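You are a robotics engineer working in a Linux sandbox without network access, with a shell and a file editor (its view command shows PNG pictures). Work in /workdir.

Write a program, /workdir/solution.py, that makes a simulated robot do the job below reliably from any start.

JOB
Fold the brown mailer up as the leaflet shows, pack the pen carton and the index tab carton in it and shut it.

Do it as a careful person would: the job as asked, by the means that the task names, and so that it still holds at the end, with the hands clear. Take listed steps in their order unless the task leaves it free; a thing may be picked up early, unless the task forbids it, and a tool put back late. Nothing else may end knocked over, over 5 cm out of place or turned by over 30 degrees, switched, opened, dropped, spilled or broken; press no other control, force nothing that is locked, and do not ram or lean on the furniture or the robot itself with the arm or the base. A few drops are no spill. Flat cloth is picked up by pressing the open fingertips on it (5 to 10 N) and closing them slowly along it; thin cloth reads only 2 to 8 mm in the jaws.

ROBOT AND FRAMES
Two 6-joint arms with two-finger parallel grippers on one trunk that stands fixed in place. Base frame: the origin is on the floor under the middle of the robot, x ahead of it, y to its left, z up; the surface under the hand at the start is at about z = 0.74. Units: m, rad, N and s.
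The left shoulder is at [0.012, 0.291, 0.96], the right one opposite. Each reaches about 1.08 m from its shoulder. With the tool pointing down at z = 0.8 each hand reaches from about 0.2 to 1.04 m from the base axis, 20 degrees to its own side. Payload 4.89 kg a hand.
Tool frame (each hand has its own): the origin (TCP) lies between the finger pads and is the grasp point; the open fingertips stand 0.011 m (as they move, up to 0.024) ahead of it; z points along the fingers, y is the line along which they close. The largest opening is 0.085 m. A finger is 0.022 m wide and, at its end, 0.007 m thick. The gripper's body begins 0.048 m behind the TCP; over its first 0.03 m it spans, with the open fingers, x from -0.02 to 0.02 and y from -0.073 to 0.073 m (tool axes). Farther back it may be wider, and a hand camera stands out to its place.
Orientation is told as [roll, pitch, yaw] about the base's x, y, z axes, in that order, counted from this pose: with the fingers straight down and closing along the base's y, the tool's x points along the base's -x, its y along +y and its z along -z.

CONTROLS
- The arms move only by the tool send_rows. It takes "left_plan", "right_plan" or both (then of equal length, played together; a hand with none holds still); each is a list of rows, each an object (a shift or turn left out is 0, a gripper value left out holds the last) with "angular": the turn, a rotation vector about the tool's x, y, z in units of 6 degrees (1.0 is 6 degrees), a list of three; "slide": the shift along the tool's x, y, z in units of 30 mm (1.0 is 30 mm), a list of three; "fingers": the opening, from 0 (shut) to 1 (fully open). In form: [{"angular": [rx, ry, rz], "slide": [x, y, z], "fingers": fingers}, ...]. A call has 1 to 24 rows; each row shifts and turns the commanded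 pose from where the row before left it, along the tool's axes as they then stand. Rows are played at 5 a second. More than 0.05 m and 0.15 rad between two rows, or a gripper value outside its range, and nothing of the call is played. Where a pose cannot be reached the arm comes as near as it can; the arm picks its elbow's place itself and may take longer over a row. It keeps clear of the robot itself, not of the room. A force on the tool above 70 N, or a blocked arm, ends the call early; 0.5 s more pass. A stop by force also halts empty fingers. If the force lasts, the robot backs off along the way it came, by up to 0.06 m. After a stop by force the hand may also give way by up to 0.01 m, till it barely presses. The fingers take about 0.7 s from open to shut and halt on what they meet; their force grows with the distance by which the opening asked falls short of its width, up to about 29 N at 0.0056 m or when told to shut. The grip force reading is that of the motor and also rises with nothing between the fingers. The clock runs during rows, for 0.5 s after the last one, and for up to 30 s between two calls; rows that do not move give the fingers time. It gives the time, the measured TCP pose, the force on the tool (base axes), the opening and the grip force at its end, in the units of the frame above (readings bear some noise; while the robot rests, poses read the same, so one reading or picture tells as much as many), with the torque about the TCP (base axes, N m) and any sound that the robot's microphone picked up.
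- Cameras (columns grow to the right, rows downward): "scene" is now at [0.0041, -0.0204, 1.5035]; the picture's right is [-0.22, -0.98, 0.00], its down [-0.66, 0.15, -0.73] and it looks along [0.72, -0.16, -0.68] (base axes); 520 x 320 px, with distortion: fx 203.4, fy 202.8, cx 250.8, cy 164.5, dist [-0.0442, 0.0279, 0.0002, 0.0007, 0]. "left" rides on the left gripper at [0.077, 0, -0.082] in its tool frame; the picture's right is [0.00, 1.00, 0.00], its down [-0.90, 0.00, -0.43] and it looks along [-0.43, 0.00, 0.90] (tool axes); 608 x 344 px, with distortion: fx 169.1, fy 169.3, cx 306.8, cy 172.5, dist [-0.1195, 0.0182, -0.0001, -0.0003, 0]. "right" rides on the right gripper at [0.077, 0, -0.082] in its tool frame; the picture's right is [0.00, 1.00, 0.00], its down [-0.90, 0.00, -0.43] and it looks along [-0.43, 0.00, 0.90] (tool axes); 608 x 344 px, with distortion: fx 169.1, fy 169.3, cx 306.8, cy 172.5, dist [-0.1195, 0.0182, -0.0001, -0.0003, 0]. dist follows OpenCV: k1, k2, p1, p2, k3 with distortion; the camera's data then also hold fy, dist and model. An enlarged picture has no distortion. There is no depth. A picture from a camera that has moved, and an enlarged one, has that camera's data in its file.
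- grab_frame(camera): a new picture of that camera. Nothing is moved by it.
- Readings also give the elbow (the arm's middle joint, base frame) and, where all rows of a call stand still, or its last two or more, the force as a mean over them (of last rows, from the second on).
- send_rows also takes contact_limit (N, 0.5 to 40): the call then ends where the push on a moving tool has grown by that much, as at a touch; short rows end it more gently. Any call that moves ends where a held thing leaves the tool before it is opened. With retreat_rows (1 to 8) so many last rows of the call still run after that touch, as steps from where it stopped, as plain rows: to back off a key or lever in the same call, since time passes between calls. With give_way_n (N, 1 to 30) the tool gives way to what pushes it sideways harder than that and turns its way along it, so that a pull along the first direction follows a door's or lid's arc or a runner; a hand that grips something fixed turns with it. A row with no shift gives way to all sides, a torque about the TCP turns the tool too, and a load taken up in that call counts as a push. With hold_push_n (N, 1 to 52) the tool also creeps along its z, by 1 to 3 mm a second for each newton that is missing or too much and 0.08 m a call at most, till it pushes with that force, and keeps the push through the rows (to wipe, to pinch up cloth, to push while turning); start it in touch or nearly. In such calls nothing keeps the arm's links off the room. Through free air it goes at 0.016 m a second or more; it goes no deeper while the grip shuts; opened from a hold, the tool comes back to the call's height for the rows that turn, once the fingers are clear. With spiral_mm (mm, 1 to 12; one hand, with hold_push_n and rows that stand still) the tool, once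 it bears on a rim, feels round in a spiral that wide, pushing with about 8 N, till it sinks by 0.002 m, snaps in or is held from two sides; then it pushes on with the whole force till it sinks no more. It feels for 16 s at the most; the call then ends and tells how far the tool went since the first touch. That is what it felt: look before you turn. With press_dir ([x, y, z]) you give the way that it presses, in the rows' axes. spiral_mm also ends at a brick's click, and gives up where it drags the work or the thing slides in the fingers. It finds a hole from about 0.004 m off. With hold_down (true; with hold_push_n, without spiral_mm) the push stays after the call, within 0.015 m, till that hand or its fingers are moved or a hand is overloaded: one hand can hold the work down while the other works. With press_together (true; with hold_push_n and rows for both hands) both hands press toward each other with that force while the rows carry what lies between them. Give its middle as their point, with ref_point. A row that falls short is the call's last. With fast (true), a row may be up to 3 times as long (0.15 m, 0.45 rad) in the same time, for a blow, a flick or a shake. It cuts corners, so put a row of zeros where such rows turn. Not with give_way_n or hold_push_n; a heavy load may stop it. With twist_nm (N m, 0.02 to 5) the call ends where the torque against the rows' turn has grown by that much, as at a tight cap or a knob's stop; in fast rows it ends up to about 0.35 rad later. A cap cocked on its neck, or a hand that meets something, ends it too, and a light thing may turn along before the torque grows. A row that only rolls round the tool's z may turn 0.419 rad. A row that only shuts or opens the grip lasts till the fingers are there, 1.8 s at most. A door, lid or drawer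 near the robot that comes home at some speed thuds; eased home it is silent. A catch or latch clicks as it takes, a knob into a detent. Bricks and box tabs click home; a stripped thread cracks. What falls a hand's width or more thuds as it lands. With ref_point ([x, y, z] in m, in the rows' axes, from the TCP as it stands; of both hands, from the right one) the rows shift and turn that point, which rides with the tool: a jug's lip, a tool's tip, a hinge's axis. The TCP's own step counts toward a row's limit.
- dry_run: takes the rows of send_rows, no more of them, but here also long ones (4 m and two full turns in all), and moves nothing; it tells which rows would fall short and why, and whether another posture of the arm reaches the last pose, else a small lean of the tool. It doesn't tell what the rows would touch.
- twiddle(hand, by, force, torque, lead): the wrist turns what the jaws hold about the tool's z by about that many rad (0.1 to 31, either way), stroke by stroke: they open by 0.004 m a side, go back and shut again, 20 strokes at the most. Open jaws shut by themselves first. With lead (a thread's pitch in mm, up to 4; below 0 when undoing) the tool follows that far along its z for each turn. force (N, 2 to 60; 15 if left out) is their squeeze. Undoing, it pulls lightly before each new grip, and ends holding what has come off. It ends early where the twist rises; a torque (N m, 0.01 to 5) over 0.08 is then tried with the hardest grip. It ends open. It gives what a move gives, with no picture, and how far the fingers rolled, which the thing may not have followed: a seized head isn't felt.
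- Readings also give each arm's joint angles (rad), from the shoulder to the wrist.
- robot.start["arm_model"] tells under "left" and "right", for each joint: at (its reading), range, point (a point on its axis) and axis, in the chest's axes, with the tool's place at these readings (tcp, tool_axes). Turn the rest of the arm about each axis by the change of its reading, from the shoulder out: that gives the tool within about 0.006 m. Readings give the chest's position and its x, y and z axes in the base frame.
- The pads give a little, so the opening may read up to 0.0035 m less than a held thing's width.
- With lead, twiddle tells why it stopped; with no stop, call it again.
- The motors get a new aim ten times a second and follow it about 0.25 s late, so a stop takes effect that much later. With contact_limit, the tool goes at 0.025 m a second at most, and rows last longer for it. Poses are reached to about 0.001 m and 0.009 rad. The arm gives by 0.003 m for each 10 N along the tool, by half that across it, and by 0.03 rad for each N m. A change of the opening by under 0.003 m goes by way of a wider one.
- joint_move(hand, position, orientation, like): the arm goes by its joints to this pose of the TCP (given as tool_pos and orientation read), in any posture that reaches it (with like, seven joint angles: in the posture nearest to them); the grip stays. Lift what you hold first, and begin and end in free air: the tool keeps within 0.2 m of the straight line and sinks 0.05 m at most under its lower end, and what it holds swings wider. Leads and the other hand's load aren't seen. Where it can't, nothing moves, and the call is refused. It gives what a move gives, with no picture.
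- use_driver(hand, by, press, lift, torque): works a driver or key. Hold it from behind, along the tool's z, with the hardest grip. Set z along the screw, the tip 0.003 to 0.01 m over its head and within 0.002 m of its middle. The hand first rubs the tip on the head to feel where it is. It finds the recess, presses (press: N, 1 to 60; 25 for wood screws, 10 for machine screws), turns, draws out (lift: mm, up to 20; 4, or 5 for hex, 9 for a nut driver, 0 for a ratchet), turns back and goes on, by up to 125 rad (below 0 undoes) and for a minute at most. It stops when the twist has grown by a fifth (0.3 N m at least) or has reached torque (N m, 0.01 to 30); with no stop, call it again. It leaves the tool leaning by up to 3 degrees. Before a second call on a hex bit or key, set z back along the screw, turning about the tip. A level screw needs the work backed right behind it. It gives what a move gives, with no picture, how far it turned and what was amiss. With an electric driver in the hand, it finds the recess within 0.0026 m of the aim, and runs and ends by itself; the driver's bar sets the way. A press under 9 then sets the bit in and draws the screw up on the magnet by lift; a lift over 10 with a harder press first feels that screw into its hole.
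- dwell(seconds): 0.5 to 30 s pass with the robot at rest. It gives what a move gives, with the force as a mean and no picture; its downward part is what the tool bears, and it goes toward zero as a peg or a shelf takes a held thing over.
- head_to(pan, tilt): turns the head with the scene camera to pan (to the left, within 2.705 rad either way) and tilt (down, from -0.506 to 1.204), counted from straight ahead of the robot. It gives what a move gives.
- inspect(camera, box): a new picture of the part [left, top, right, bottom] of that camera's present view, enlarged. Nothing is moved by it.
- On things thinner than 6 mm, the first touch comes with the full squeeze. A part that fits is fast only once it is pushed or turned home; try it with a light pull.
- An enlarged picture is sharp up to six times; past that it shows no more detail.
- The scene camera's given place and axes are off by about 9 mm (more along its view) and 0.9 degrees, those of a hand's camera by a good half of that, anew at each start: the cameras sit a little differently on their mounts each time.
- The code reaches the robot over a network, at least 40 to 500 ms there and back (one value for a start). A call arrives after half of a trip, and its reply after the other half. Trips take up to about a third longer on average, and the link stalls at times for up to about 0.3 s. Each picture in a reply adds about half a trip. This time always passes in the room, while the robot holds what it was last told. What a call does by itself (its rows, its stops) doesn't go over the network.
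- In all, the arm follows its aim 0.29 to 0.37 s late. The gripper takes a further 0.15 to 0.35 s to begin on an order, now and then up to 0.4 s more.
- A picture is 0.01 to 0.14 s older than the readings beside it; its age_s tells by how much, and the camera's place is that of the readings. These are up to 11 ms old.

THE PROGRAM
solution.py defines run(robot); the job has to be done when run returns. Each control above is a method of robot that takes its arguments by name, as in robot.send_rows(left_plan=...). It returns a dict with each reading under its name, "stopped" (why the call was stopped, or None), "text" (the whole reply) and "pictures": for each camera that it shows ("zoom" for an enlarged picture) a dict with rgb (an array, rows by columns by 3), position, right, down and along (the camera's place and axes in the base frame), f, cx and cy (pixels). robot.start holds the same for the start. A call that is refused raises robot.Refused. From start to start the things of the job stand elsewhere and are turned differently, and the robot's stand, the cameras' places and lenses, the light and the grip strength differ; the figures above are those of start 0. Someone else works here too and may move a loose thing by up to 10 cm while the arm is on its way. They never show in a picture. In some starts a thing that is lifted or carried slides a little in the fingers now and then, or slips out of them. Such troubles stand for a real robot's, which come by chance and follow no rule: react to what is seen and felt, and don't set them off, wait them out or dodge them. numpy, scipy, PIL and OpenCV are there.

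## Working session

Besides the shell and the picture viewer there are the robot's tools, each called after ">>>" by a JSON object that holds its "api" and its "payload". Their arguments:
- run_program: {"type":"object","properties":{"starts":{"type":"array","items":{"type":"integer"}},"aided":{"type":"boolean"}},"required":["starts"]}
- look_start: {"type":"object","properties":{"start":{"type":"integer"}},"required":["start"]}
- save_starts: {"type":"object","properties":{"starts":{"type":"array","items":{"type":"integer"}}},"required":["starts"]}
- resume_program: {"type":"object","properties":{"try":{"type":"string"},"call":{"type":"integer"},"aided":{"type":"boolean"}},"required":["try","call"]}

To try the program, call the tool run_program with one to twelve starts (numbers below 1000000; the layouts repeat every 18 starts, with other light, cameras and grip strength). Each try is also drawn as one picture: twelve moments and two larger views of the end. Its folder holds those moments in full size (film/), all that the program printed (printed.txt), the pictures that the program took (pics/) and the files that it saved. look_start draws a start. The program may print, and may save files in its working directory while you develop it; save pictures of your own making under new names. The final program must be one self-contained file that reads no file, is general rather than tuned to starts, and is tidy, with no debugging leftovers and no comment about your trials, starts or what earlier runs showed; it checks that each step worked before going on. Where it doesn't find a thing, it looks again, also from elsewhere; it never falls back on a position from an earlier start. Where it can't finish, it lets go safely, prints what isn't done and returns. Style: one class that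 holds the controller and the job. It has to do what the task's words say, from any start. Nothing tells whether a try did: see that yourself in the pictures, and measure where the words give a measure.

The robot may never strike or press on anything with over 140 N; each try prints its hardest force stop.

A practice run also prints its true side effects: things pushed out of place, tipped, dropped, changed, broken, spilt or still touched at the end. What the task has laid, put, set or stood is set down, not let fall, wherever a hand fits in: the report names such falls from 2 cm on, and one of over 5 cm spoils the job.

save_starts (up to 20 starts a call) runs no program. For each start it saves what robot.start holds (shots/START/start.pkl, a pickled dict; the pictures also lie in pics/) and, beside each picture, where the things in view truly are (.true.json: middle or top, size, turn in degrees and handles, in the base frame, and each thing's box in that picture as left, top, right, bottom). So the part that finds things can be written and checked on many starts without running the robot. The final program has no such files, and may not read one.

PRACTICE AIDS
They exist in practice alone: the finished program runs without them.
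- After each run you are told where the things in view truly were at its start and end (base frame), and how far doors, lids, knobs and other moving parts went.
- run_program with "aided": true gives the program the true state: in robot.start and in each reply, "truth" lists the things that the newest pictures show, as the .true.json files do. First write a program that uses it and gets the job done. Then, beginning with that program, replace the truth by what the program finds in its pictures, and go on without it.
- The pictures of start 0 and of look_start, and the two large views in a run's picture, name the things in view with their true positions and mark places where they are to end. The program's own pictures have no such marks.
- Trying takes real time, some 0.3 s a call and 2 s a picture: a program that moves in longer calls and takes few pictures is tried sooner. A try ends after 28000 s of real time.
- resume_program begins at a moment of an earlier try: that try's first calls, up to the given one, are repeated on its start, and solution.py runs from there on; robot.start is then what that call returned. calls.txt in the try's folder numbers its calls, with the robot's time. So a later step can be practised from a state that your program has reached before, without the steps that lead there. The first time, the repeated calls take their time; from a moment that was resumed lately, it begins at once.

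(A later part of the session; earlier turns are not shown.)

```bash
cd /workdir; cat src/a_head.py src/b_vision.py
```

```text
"""Fold the brown mailer, pack the pen carton and the index tab carton in it, and shut it.

Lengths are in mm and angles in degrees; they are converted where the robot is called.
The mailer's own frame lies under the middle of its base: X runs along the front wall to
the right, Y toward the lid and Z up. A `side` is +1 for the right and -1 for the left, and
names a half of the mailer as well as the hand that works on it.
"""
import re
from collections import namedtuple
from itertools import product

import cv2
import numpy as np
from scipy.spatial.transform import Rotation

LEFT, RIGHT = -1, 1
NAME = {LEFT: "left", RIGHT: "right"}
UP = np.array([0.0, 0.0, 1.0])
FRONT = np.array([0.0, -1.0, 0.0])
TABLE = 740.0


# ---------------------------------------------------------------------------- geometry

def sin(angle):
    return np.sin(np.radians(angle))


def cos(angle):
    return np.cos(np.radians(angle))


def wrap(angle, period=360):
    return (angle + period / 2) % period - period / 2


def unit(v):
    v = np.asarray(v, float)
    return v / np.maximum(np.linalg.norm(v, axis=-1, keepdims=True), 1e-9)


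def heading_of(v):
    return np.degrees(np.arctan2(v[1], v[0]))


def grid(xs, ys):
    return np.stack(np.meshgrid(xs, ys, [0.0], indexing="ij"), -1)[:, :, 0]


def turned(rotvec):
    return Rotation.from_rotvec(np.asarray(rotvec, float), degrees=True).as_matrix()


def angle_between(a, b):
    return np.degrees(Rotation.from_matrix(a.T @ b).magnitude())


# ---------------------------------------------------------------------------- the robot

Pose = namedtuple("Pose", "tcp axes gap step", defaults=(45,))
FINGERS_DOWN = np.diag([-1.0, 1.0, -1.0])
FULL_GAP = 85
MOST_ROWS = 24
PAD_WIDTH, PAD_DEPTH = 22, 6.5
HAND_CAMERA = np.array([77.0, 0.0, -82.0])


def tool_axes(along, camera):
    """Tool axes with the fingers along one direction and the camera toward another."""
    z = unit(along)
    x = unit(camera - z * np.dot(camera, z))
    return np.column_stack([x, np.cross(z, x), z])


def lean_and_roll(axes):
    """Split tool axes into a lean from the vertical (two parts) and a roll of the wrist."""
    z = axes[:, 2]
    lean = unit(np.cross(-UP, z)) * np.degrees(np.arccos(np.clip(-z[2], -1, 1)))
    rest = turned(-lean) @ axes @ FINGERS_DOWN
    return np.array([lean[0], lean[1], heading_of(rest[:, 0])])


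def leaned_and_rolled(parts):
    return turned([parts[0], parts[1], 0]) @ turned(UP * parts[2]) @ FINGERS_DOWN


def leaning(heading, lean, roll):
    """Tool axes with the fingers leaning from straight down toward a heading."""
    return leaned_and_rolled([lean * sin(heading), -lean * cos(heading), roll])


def tips_at(point, axes, gap=0, edge=0, pad=0, back=0):
    """The pose that has the middle between the fingertips `back` short of a point.

    With `edge` or `pad` at +1 or -1 it is instead their edge at that end of the tool's x,
    or the face of the pad at that end of its y.
    """
    ahead = np.sqrt(57.5 ** 2 - (gap / 2 - 5.7) ** 2) - 33.4
    return Pose(point - axes @ [edge * PAD_WIDTH / 2, pad * gap / 2, ahead + back], axes, gap)


def shifted(pose, by):
    return pose._replace(tcp=pose.tcp + by, step=45)


def slowly(step, *poses):
    """The same poses, to be reached in rows no longer than `step`."""
    return [pose._replace(step=step) for pose in poses]


def viewing(target, distance, heading, lean, roll):
    """A pose that leans toward a heading and has a target in its camera's clear view."""
    axes = leaning(heading, lean, roll)
    sight = np.array([-sin(10), 0, cos(10)])
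    return Pose(target - axes @ (HAND_CAMERA + distance * sight), axes, FULL_GAP)


def shoulder(side):
    return np.array([60.0, -420.0 * side, 960.0])


def reach_to_spare(side, pose):
    """How much farther the arm could stretch at a pose; below zero if it can't take it."""
    mirror = np.diag([1.0, side, 1.0])
    x, y, z = (mirror @ pose.axes @ mirror).T
    wrist = mirror @ (pose.tcp - shoulder(side)) - 242 * z
    pan = np.arctan2(wrist[1], wrist[0]) - np.arcsin(min(1, 134 / np.hypot(*wrist[:2])))
    across = np.array([-np.sin(pan), np.cos(pan), 0])
    link = unit(np.cross(z, across))
    if abs(z @ across) > 0.92 or abs(np.arctan2(y @ link, -x @ link)) > 2.9:
        return -100.0
    return 817 - np.linalg.norm(wrist - 100 * link - 134 * across)


# The part of the table that both arms reach well, and poses from which to look over it.
WORK_AREA = np.array([820.0, -300.0, TABLE])
HANDY_REACH = 850
OUTLOOKS = [{RIGHT: viewing(WORK_AREA - [0, 40, 0], *right), LEFT: viewing(WORK_AREA + [0, 60, 0], *left)}
            for right, left in [((430, 0, 0, 0), (560, -60, 38, -60)),
                                ((340, 90, 32, -90), (430, -40, 35, 50)),
                                ((340, 0, 30, 60), (520, -70, 50, 100))]]
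ASIDE = viewing(WORK_AREA - [60, 0, 0], 600, -55, 52, 90)

# Where the mailer lies for each step: how far in from the table's front edge, how far at
# least from its right end, how far at most from the left shoulder, and its yaw.
STATIONS = {"pinching": (22, 285, 980, -97), RIGHT: (30, 285, 966, -106),
            LEFT: (30, 285, 966, -72), "packing": (60, 260, 1050, -90),
            "closing": (60, 260, 900, -90)}


# ---------------------------------------------------------------------------- the things
#
# A thing is a tree of flat panels. Its state is a dict of its "x", "y" and "yaw" on the
# table and of the fold of each panel. A panel's frame has its origin on its hinge, and its
# axes are those of the mailer as long as that lies flat.

Panel = namedtuple("Panel", "parent hinge corners rim outward thickness")
MAILER, PENS, TABS = "mailer", "pen carton", "index tab carton"
CARTON_SIZE = {PENS: (150, 45), TABS: (80, 50)}
CARTON_HEIGHT, GRASP_HEIGHT = 18, 7
CARD = 3
WALL_X, WALL_HEIGHT = 89.5, 64.2


def panel(parent, hinge, outline, thickness=CARD):
    outline = np.array(outline, np.float32)
    if cv2.contourArea(outline, oriented=True) < 0:
        outline = outline[::-1]
    outline = np.pad(outline, [(0, 0), (0, 1)])
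    corners = np.vstack([np.linspace(a, b, int(np.linalg.norm(b - a) / 9) + 1, endpoint=False)
                         for a, b in zip(outline, np.roll(outline, -1, axis=0))])
    pieces = np.roll(corners, -1, axis=0) - corners
    long = np.linalg.norm(pieces, axis=1) > 5
    return Panel(parent, np.array([*hinge, 0.0]), corners, (corners + pieces / 2)[long],
                 unit(np.cross(pieces, UP))[long], thickness)


def mirrored(*right_half):
    return [*right_half, *[(-x, y) for x, y in reversed(right_half)]]


def mailer_panels():
    panels = {
        "base": panel(None, (0, 0), mirrored((93.1, -53.9), (93.1, 53.9))),
        "front": panel("base", (0, -53.9), mirrored((6, -51), (11, -61.2), (90, -61.2), (90, 0))),
        "back": panel("base", (0, 53.9), mirrored((90, 0), (90, 60.8))),
        "lid": panel("back", (0, 60.8), mirrored((82, 0), (82, 104.7))),
        "tuck": panel("lid", (0, 104.7), mirrored((77, 0), (77, 35), (71, 48), (57, 54.6))),
    }
    ear = np.array([(0, 4), (50, 4.6), (50, 42.6), (25.7, 56.6), (0, 58)])
    wing = [(0, 2.8), (12.5, 6.8), (24.5, 13.8), (38.5, 27.3), (51.2, 46.3), (51.2, 79.6), (0, 97.3)]
    inner = mirrored((51.2, 0), (48.1, 59.3), (37, 59.3), (36, 62), (21, 62), (20, 59.3))
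    for side in NAME:
        for name, parent, hinge, outline in [
            ("front ear", "front", 90, ear * [1, -1]),
            ("back ear", "back", 90, ear),
            ("wing", "lid", 82.5, wing),
            ("outer", "base", 93.1, np.fliplr(mirrored((55.5, 0), (55.5, 61.2)))),
            ("top", (side, "outer"), 61.2, np.fliplr(mirrored((53, 0), (53, 6.8)))),
            ("inner", (side, "top"), 6.8, np.fliplr(inner)),
        ]:
            panels[side, name] = panel(parent, (side * hinge, 0), np.multiply(outline, [side, 1]))
    return panels


PANELS = {MAILER: mailer_panels()} | {
    carton: {"base": panel(None, (0, 0), mirrored((x / 2, -y / 2), (x / 2, y / 2)), CARTON_HEIGHT)}
    for carton, (x, y) in CARTON_SIZE.items()}


def frames(thing, state):
    """The origin and the axes of each panel of a thing."""
    result = {}
    for name, part in PANELS[thing].items():
        if part.parent is None:
            origin = [state["x"], state["y"], TABLE + part.thickness / 2 + state.get("z", 0)]
            axes = turned(UP * state["yaw"]) @ turned([state.get("roll", 0), state.get("pitch", 0), 0])
            result[name] = np.array(origin), axes
        else:
            origin, axes = result[part.parent]
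            fold = turned(unit(np.cross(part.hinge, UP)) * state.get(name, 0))
            result[name] = origin + axes @ part.hinge, axes @ fold
    return result


def rims(thing, state):
    """Points on all panels' rims, with the way outward and the way to a face at each."""
    result = []
    for name, (origin, axes) in frames(thing, state).items():
        part = PANELS[thing][name]
        to_face = np.tile(axes[:, 2] * part.thickness / 2, (len(part.rim), 1))
        result.append([origin + part.rim @ axes.T, part.outward @ axes.T, to_face])
    return np.concatenate(result, axis=1)


def moved(state, shift):
    return state | {"x": state["x"] + shift[0], "y": state["y"] + shift[1]}


def locked_side(side):
    return {(side, "front ear"): 90, (side, "back ear"): 90,
            (side, "outer"): 90, (side, "top"): 81, (side, "inner"): 99}


TRAY = {"front": 88, "back": 84} | locked_side(LEFT) | locked_side(RIGHT)


def sweep(fold, radius):
    """Where the middle of the shut fingertips is, out from a hinge and ahead, to fold a flap."""
    off = (CARD / 2 + PAD_DEPTH * np.sign(cos(fold))) * np.sqrt(abs(cos(fold)))
    return radius * cos(fold) + CARD / 2 * sin(fold), radius * sin(fold) - off


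# How the flat mailer slides: its centre of mass, the radius at which the table's friction
# acts, and spots on its rim (X, Y, direction) at which a push turns it to the left.
BALANCE = np.array([0.0, 50.0, 0.0])
FRICTION_RADIUS = 125
PUSH_SPOTS = [(190, -49.7, 90), (-190, 49.7, -90), (77, 241, 180), (-140, -82, 0)]


def balance_point(state):
    return [state["x"], state["y"], TABLE] + turned(UP * state["yaw"]) @ BALANCE


def turning_push(state, contact, turn):
    """The flat mailer's states while a push turns it, and the poses of the pushing finger."""
    mirror = np.array([np.sign(turn), 1, 1])
    spot, push = mirror * [*contact[:2], 0], mirror * [cos(contact[2]), sin(contact[2]), 0]
    pivot = BALANCE + np.cross(UP, push) * FRICTION_RADIUS ** 2 / np.cross(spot - BALANCE, push)[2]
    fixed = [state["x"], state["y"], TABLE] + turned(UP * state["yaw"]) @ pivot
    roll = wrap(state["yaw"] + turn / 2 + heading_of(push) + 90, 180) - turn / 2

    def finger(angle, off=0):
        point = fixed + turned(UP * (state["yaw"] + angle)) @ (spot - (PAD_DEPTH + off) * push - pivot)
        return tips_at(point, leaning(0, 0, roll + angle))

    angles, states = np.linspace(0, turn, 9), []
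    for yaw in state["yaw"] + angles:
        x, y, _ = fixed - turned(UP * yaw) @ pivot
        states.append({"x": x, "y": y, "yaw": yaw})
    return states, [finger(0, 9), *map(finger, angles), finger(turn, 8)]


# ---------------------------------------------------------------------------- seeing
#
# Things are found by laying their outlines on the edges of their colours in the pictures.

View = namedtuple("View", "camera place axes focal centre distortion tint")
MOUNT_DOUBT = {"left": [5] * 3 + [0.6] * 3, "right": [5] * 3 + [0.6] * 3,
               "scene": [10, 10, 20] + [1] * 3}
PLACE_DOUBT = {"x": 10, "y": 10, "yaw": 5}
LID_DOUBT = {"back": 5, "lid": 4}
ANYWHERE = {"x": WORK_AREA[0], "y": WORK_AREA[1], "yaw": 0}
CARD_OVER_TABLE = np.array([0.096, 0.096, -0.2])


def view_of(camera, picture):
    """A picture's tint is the log of its red over green, of green over blue, and of green."""
    red, green, blue = cv2.split(np.log(2 + cv2.GaussianBlur(
        np.float32(picture["rgb"]), (0, 0), 0.6)))
    left, _, right = np.linalg.svd([picture[key] for key in ("right", "down", "along")])
    return View(camera, 1000 * np.array(picture["position"]), (left @ right).T,
                np.array([picture["f"], picture.get("fy", picture["f"])]),
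                np.array([picture["cx"], picture["cy"]]) - 0.5, picture.get("dist", [0] * 5),
                np.dstack([red - green, green - blue, green]))


def remounted(view, state):
    """A view with its camera shifted and turned on its mount as a state says."""
    error = np.array([state.get((view.camera, i), 0) for i in range(6)])
    return view._replace(place=view.place + view.axes @ error[:3],
                         axes=view.axes @ turned(error[3:]))


def project(view, points):
    local = (points - view.place) @ view.axes
    x, y = np.moveaxis(local[..., :2] / np.maximum(local[..., 2:], 5), -1, 0)
    k1, k2, p1, p2, _ = view.distortion
    r = np.minimum(x * x + y * y, 7)
    gain = 1 + k1 * r + k2 * r * r + 2 * p1 * y + 2 * p2 * x
    return np.stack([x * gain + p2 * r, y * gain + p1 * r], -1) * view.focal + view.centre


def sample(image, pixels, beyond=0.0):
    """Values of an image at a two-dimensional array of pixels."""
    pixels = np.float32(np.clip(pixels, -9, 9999))
    return cv2.remap(image, pixels, None, cv2.INTER_LINEAR, borderValue=(beyond,) * 3)


def likeness(thing, view):
    """+1 where a view has the colour of a thing, -1 where not, 0 where it is too dark."""
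    red, yellow, light = cv2.split(view.tint)
    if thing == MAILER:
        card = np.minimum((red + 0.055) / 0.04, (0.25 - red) / 0.05)
        return np.clip(card, -1, 1) * np.clip(5 * (light + 1.5), 0, 1)
    if thing == PENS:
        tests = (-0.65 - red - yellow) / 0.25, (light - yellow + 1.2) / 0.2
    else:
        tests = (red + yellow - 0.3) / 0.2, (red - 0.08) / 0.06, yellow / 0.1, (light + 1.5) / 0.2
    value = np.clip(np.min(tests, axis=0), -1, 1)
    printed = np.zeros(value.shape, np.uint8)
    for blob in cv2.findContours(np.uint8(value > 0), cv2.RETR_EXTERNAL, cv2.CHAIN_APPROX_NONE)[0]:
        cv2.fillPoly(printed, [cv2.convexHull(blob)], 1)
    value[cv2.erode(printed, None) > 0] = 1
    return value


def silhouette(thing, state, view):
    mask = np.zeros(view.tint.shape[:2], np.float32)
    for name, (origin, axes) in frames(thing, state).items():
        part = PANELS[thing][name]
        for z in np.linspace(-0.5, 0.5, part.thickness // CARD + 2) * part.thickness:
            pixels = project(view, origin + (part.corners + z * UP) @ axes.T)
            cv2.fillPoly(mask, [np.int32(8 * np.clip(pixels, -4e3, 4e3))], 1, shift=3)
    return mask


def scan(thing, state, views, span, turns):
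    """The state within `span` of a guess, and turned by one of `turns`, that fits best."""
    step = 12 if thing == MAILER else 9
    steps = np.arange(-(span // step), span // step + 1) * step
    shifts = grid(steps, steps).reshape(-1, 1, 3)
    middle = np.array([state["x"], state["y"], 0])
    points, outward, _ = rims(thing, state)[:, ::3 if thing == MAILER else 1]
    scores = np.zeros((len(turns), len(shifts)))
    for view in views:
        field = likeness(thing, view)
        beside = project(view, points + step * outward)
        free = sample(silhouette(thing, state, view), beside[None])[0] == 0
        for score, turn in zip(scores, turns if free.any() else []):
            for way in (1, -1):
                probes = (points - way * step * outward - middle)[free] @ turned(UP * turn).T
                score += way * sample(field, project(view, middle + shifts + probes)).sum(1)
    turn, shift = np.unravel_index(scores.argmax(), scores.shape)
    x, y, _ = middle + shifts[shift, 0]
    return state | {"x": x, "y": y, "yaw": state["yaw"] + turns[turn]}


Edges = namedtuple("Edges", "index face pixels across expected")


def find_edges(thing, state, view, field, reach):
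    """Where a view shows the outline, up to `reach` (in pixels, or in mm if those are more)."""
    points, outward, to_face = rims(thing, state)
    pixels = project(view, points)
    normal = unit(project(view, points + unit(np.cross(outward, to_face))) - pixels)[:, ::-1] * [1, -1]
    normal *= np.sign(np.sum((project(view, points + outward) - pixels) * normal, 1))[:, None]
    face = np.sign(np.sum((project(view, points + to_face) - pixels) * normal, 1))[:, None]
    pixels = project(view, points + face * to_face)
    normal *= np.maximum(1, view.focal[0] / np.linalg.norm(points - view.place, axis=1))[:, None]

    def along(image, offsets, beyond=0.0):
        return sample(image, pixels[:, None] + offsets[..., None] * normal[:, None], beyond)

    expected = along(silhouette(thing, state, view), np.array([2.5, 5]), 1.0).max(1) < 0.1
    offsets = np.arange(-reach - 3, reach + 3.1, 0.5)
    kernel = np.sign(np.arange(6, -7, -1))[None] / 12
    contrast = cv2.filter2D(along(field, offsets), -1, kernel)[:, 6:-6]
    best = np.argmax(contrast - 0.02 * np.abs(offsets[6:-6]), axis=1)
    found = expected & (contrast[np.arange(len(best)), best] > 0.55)
    shift = offsets[6:-6][best, None]
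    for _ in range(2):
        shift = shift + along(field, shift + np.array([-0.5, 0, 0.5])).mean(1, keepdims=True)
    across = normal / np.maximum(np.sum(normal ** 2, axis=1, keepdims=True), 1)
    return Edges(np.flatnonzero(found), face[found], (pixels + shift * normal)[found],
                 across[found], np.flatnonzero(expected))


Fit = namedtuple("Fit", "state doubt matched expected")


def fit(thing, state, views, doubt):
    """Refine those values of a state that `doubt` names, with how far off each may be."""
    names, scales = list(doubt), np.array(list(doubt.values()), float)
    start = np.array([state.get(name, 0) for name in names], float)
    fields = [likeness(thing, view) for view in views]

    def state_at(change):
        return state | dict(zip(names, start + scales * change))

    def misses(change, edges):
        now = state_at(change)
        points, _, to_face = rims(thing, now)
        return np.concatenate([
            np.sum((project(remounted(view, now), points[e.index] + e.face * to_face[e.index])
                    - e.pixels) * e.across, axis=1) for view, e in zip(views, edges)])

    change, nudges = np.zeros(len(names)), np.eye(len(names))
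    for reach in (14, 14, 10, 7, 5, 3, 3):
        now = state_at(change)
        edges = [find_edges(thing, now, remounted(view, now), field, reach)
                 for view, field in zip(views, fields)]
        miss = misses(change, edges)
        slope = np.array([misses(change + nudge / 100, edges) - miss for nudge in nudges]) * 100
        for _ in range(4):
            weighted = slope / (1 + (miss / (0.4 * reach)) ** 2) ** 2
            firmness = weighted @ slope.T + nudges
            step = -np.linalg.solve(firmness, weighted @ miss + change)
            change, miss = change + step, miss + step @ slope
    left = scales * np.sqrt(np.diag(np.linalg.inv(firmness)))
    matched = np.concatenate([e.index for e in edges])[np.abs(miss) < 1.8]
    return Fit(state_at(change), dict(zip(names, left)), matched,
               np.concatenate([e.expected for e in edges]))


def table_grid(xs, ys):
    return grid(xs, ys) + TABLE * UP


def tint_at(view, points):
    """The tints that a view shows at points, where it shows them and they aren't dark."""
    tints = sample(view.tint, project(view, points), np.nan).reshape(-1, 3)
    tints = tints[~np.isnan(tints[:, 0])]
    return tints[tints[:, 2] > np.percentile(tints[:, 2], 80) - 0.7]


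def front_edge(view):
    """The x of the table's edge, in a view from above the table."""
    xs = np.arange(450, 800.0)
    tint = sample(view.tint, project(view, table_grid(xs, np.arange(-560, 120, 4))), np.nan)
    rise = np.clip(np.nan_to_num(tint[8:] - tint[:-8]) @ [0, 4, 1], 0, 1.5).mean(axis=1)
    return xs[4:-4][rise > 0.9 * rise.max()].mean()


MAP_X, MAP_Y = np.arange(400, 1300, 5), np.arange(-900, 400, 5)


def bare_table(view):
    tint = sample(view.tint, project(view, table_grid(MAP_X, MAP_Y)), -9.0)
    return np.all(abs(tint + CARD_OVER_TABLE) < [0.06, 0.075, 0.8], axis=-1)


def footprint(thing, state, margin=0):
    cells = np.zeros((len(MAP_X), len(MAP_Y)), np.uint8)
    for name, (origin, axes) in frames(thing, state).items():
        x, y, _ = (origin + PANELS[thing][name].corners @ axes.T).T
        cv2.fillPoly(cells, [np.int32(np.c_[y - MAP_Y[0], x - MAP_X[0]] / 5 + 0.5)], 1)
    return distances_to(cells) <= margin


def distances_to(cells):
    return 5 * cv2.distanceTransform(np.uint8(cells == 0), cv2.DIST_L2, 5)


def on_map(values, points):
    cells = (np.atleast_2d(points)[..., 1::-1] - [MAP_Y[0], MAP_X[0]]) / 5
    return sample(values, cells.reshape(-1, cells.shape[-2], 2)).reshape(cells.shape[:-1])
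```

```bash
cd /workdir; cat src/c_motion.py
```

```text
# ---------------------------------------------------------------------------- the job

class Setback(Exception):
    """A step of the job has failed."""


class MailerJob:
    """The controller of both arms, and the steps of the job."""

    def __init__(self, robot):
        self.robot = robot
        self.reply = robot.start
        self.aim = {side: self.measured(side) for side in NAME}
        self.clicks = 0
        self.overview = view_of("scene", robot.start["pictures"]["scene"])
        self.card_tint = dict.fromkeys(MOUNT_DOUBT, 0)
        self.mounts = {}
        self.state = {}
        self.edge = self.right_end = None
        self.clutter = None

    # ------------------------------------------------------------------------ moving

    def measured(self, side):
        name = NAME[side]
        axes = Rotation.from_euler("xyz", self.reply[name + "_orientation"]).as_matrix()
        return Pose(1000 * np.array(self.reply[name + "_tool_pos"]), axes @ FINGERS_DOWN,
                    1000 * self.reply[name + "_gripper_width"])

    def force(self, side):
        return np.linalg.norm(self.reply[NAME[side] + "_force"])

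    def rebase(self, side):
        """Count further steps from where the hand really is."""
        self.aim[side] = self.measured(side)._replace(gap=self.aim[side].gap)

    def rows_along(self, side, waypoints):
        rows, here = [], self.aim[side]
        for goal in waypoints:
            first, last = lean_and_roll(here.axes), lean_and_roll(goal.axes)
            way = [leaned_and_rolled(parts) for parts in np.linspace(first, last, 9)]
            turn = 8 * max(map(angle_between, way, way[1:]))
            count = int(max(np.linalg.norm(goal.tcp - here.tcp) / goal.step, turn / 8.2)) + 1
            rows += [Pose(here.tcp + share * (goal.tcp - here.tcp),
                          leaned_and_rolled(first + share * (last - first)), goal.gap)
                     for share in np.arange(1, count + 1) / count]
            here = goal
        return rows

    def send(self, rows, **limit):
        plans = {}
        for side, poses in rows.items():
            plan = plans[NAME[side] + "_plan"] = []
            for pose in poses:
                last = self.aim[side]
                turn = Rotation.from_matrix(last.axes.T @ pose.axes).as_rotvec(degrees=True)
                plan.append({"slide": (last.axes.T @ (pose.tcp - last.tcp) / 30).round(6).tolist(),
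                             "angular": (turn / 6).round(6).tolist(),
                             "fingers": float(np.clip(pose.gap / FULL_GAP, 0, 1))})
                self.aim[side] = pose
        self.reply = self.robot.send_rows(**plans, **limit)
        for line in self.reply["text"].splitlines():
            if line.startswith("heard"):
                self.clicks += line.count("click")

    def move_both(self, ways, wary=False, **limit):
        """Lead the hands through their waypoints.

        A wary move ends at any stop, as at a touch or a lost load, and returns False.
        Others go on after a stop that only says that a flap has sprung out of the jaws.
        """
        stops = 0
        while ways:
            rows = {side: self.rows_along(side, way) for side, way in ways.items()}
            count = max(map(len, rows.values()))
            rows = {side: way + way[-1:] * (count - len(way)) for side, way in rows.items()}
            done = min(count, MOST_ROWS)
            self.send({side: way[:done] for side, way in rows.items()}, **limit)
            stop = self.reply["stopped"]
            if stop:
                # A stop relaxes both arms, so a hand that holds something down presses anew.
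                for side in NAME:
                    rows.setdefault(side, [self.aim[side]] * count)
                    self.rebase(side)
                if wary:
                    return False
                stops += 1
                self.check("left the tool" in stop and stops < 5, stop)
                row = re.search(r"row (\d+)", stop)
                done = max(int(row.group(1)) - 2, 0) if row else done - 1
            for side in rows:
                short = np.linalg.norm(self.measured(side).tcp - self.aim[side].tcp)
                if short > 8 + 0.8 * self.force(side):
                    self.rebase(side)
                    raise Setback(f"the {NAME[side]} arm fell {short:.0f} mm short")
            ways = {side: way[done:] for side, way in rows.items() if done < count}
        return True

    def move(self, side, *waypoints, **how):
        return self.move_both({side: waypoints}, **how)

    def grip(self, side, gap):
        """Open or shut the jaws; returns the gap that they reach."""
        self.move(side, self.aim[side]._replace(gap=gap))
        return self.measured(side).gap

    def drawn_back(self, side, distance):
        return shifted(self.aim[side], -distance * self.aim[side].axes[:, 2])

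    def over(self, side, pose, height):
        """Waypoints to a pose that cross the table with the TCP at a height, or higher."""
        ends = [self.aim[side], pose]
        return [shifted(end, UP * max(0, TABLE + height - end.tcp[2])) for end in ends] + [pose]

    def wait(self, seconds):
        self.reply = self.robot.dwell(seconds=seconds)

    def check(self, condition, otherwise):
        if not condition:
            raise Setback(otherwise)

    # ------------------------------------------------------------------------ looking

    def views(self, middle, radius):
        """Pictures from both hands, and from the head an enlarged one round a point."""
        half = radius * self.overview.focal / np.linalg.norm(middle - self.overview.place)
        half[1] *= 0.62
        size = np.array(self.overview.tint.shape[1::-1])
        centre = np.clip(project(self.overview, middle), half, size - half)
        box = [int(value) for value in (*(centre - half), *(centre + half))]
        pictures = {name: self.robot.grab_frame(camera=name)["pictures"][name]
                    for name in NAME.values()}
        pictures["scene"] = self.robot.inspect(camera="scene", box=box)["pictures"]["zoom"]
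        return [self.corrected(view_of(*item)) for item in pictures.items()]

    def corrected(self, view):
        tint = view.tint - np.float32(self.card_tint[view.camera])
        return remounted(view, self.mounts)._replace(tint=tint)

    def look_round(self, sides):
        """Views of the work area, from one outlook of the hands after another."""
        for outlook in OUTLOOKS:
            self.move_both({side: self.over(side, outlook[side], 260) for side in sides})
            yield self.views(WORK_AREA, 520)

    def survey(self):
        """Find the flat mailer, calibrate the cameras on it, and map the table."""
        for _ in range(3):
            self.card_tint, self.mounts = dict.fromkeys(MOUNT_DOUBT, 0), {}
            views = sum(self.look_round(NAME), [])
            if self.calibrate(views):
                break
        else:
            raise Setback("the flat mailer isn't to be seen")
        views = [self.corrected(view) for view in views]
        self.edge = np.median([front_edge(view) for view in views if view.camera == "right"])
        bare = np.sum([bare_table(view) for view in views], axis=0) >= 2
        bare[MAP_X < self.edge + 10] = True
        for carton in CARTON_SIZE:
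            self.state[carton] = ANYWHERE
            if not self.recognise(carton, views[:3], span=400):
                self.search(carton)
        for thing, state in self.state.items():
            bare |= footprint(thing, state, 25)
        self.clutter = cv2.morphologyEx(np.uint8(~bare), cv2.MORPH_OPEN, np.ones((3, 3))) > 0
        strip = self.clutter[abs(MAP_X - self.edge - 230) < 200].mean(axis=0) > 0.3
        self.right_end = MAP_Y[strip & (MAP_Y < self.state[MAILER]["y"])].max(initial=MAP_Y[0])

    def calibrate(self, views):
        above = next(view for view in views if view.camera == "right")
        tints = tint_at(above, WORK_AREA + grid(np.arange(-120, 240, 10), np.arange(-210, 440, 10)))
        table = np.median(tints[tints[:, 0] < np.median(tints[:, 0])], axis=0)
        above = above._replace(tint=above.tint - np.float32(table + CARD_OVER_TABLE))
        state = scan(MAILER, ANYWHERE, [above], 330, np.arange(-180, 180, 8))
        state = fit(MAILER, state, [above], PLACE_DOUBT).state
        origin, axes = frames(MAILER, state)["base"]
        card = origin + grid(np.arange(-60, 61, 10), np.arange(-80, 240, 10)) @ axes.T
        doubt = dict(PLACE_DOUBT)
        for camera, errors in MOUNT_DOUBT.items():
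            tints = [tint_at(view, card) for view in views if view.camera == camera]
            self.card_tint[camera] = np.median(np.vstack(tints), axis=0)
            doubt |= {(camera, i): error for i, error in enumerate(errors)}
        result = fit(MAILER, state, [self.corrected(view) for view in views], doubt)
        self.mounts = dict(result.state)
        self.state[MAILER] = {name: self.mounts.pop(name) for name in PLACE_DOUBT}
        return len(result.matched) > 0.5 * len(result.expected)

    def recognise(self, thing, views, folds=None, span=130):
        """Update a thing's place, and those of its folds that are in doubt, if views show it."""
        guess, doubt = self.state[thing], PLACE_DOUBT | (folds or {})
        best = fit(thing, guess, views, doubt)
        if span and len(best.matched) < 0.7 * len(best.expected):
            turns = np.arange(-48, 49, 8) if thing == MAILER else np.arange(-90, 90, 15)
            other = fit(thing, scan(thing, guess, views, span, turns), views, doubt)
            if len(other.matched) > 1.1 * len(best.matched):
                best = other
        seen = len(best.matched) >= max(15, 0.3 * len(best.expected))
        if seen:
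            self.state[thing] = best.state
        return seen

    def look(self, thing, folds=None, span=130):
        views = self.views(self.middle(thing) + 50 * UP, 380 if thing == MAILER else 240)
        return self.recognise(thing, views, folds, span)

    def search(self, thing, folds=None):
        found = any(self.recognise(thing, views, folds, 400) for views in self.look_round([RIGHT]))
        self.check(found, f"the {thing} isn't to be seen")

    def locate(self, thing, folds=None):
        """Look for a thing that no hand holds; returns how far from its last place it is."""
        before = self.middle(thing)
        if not self.look(thing, folds):
            self.search(thing, folds)
        return np.linalg.norm(self.middle(thing) - before)

    def middle(self, thing):
        return frames(thing, self.state[thing])["base"][0]
```

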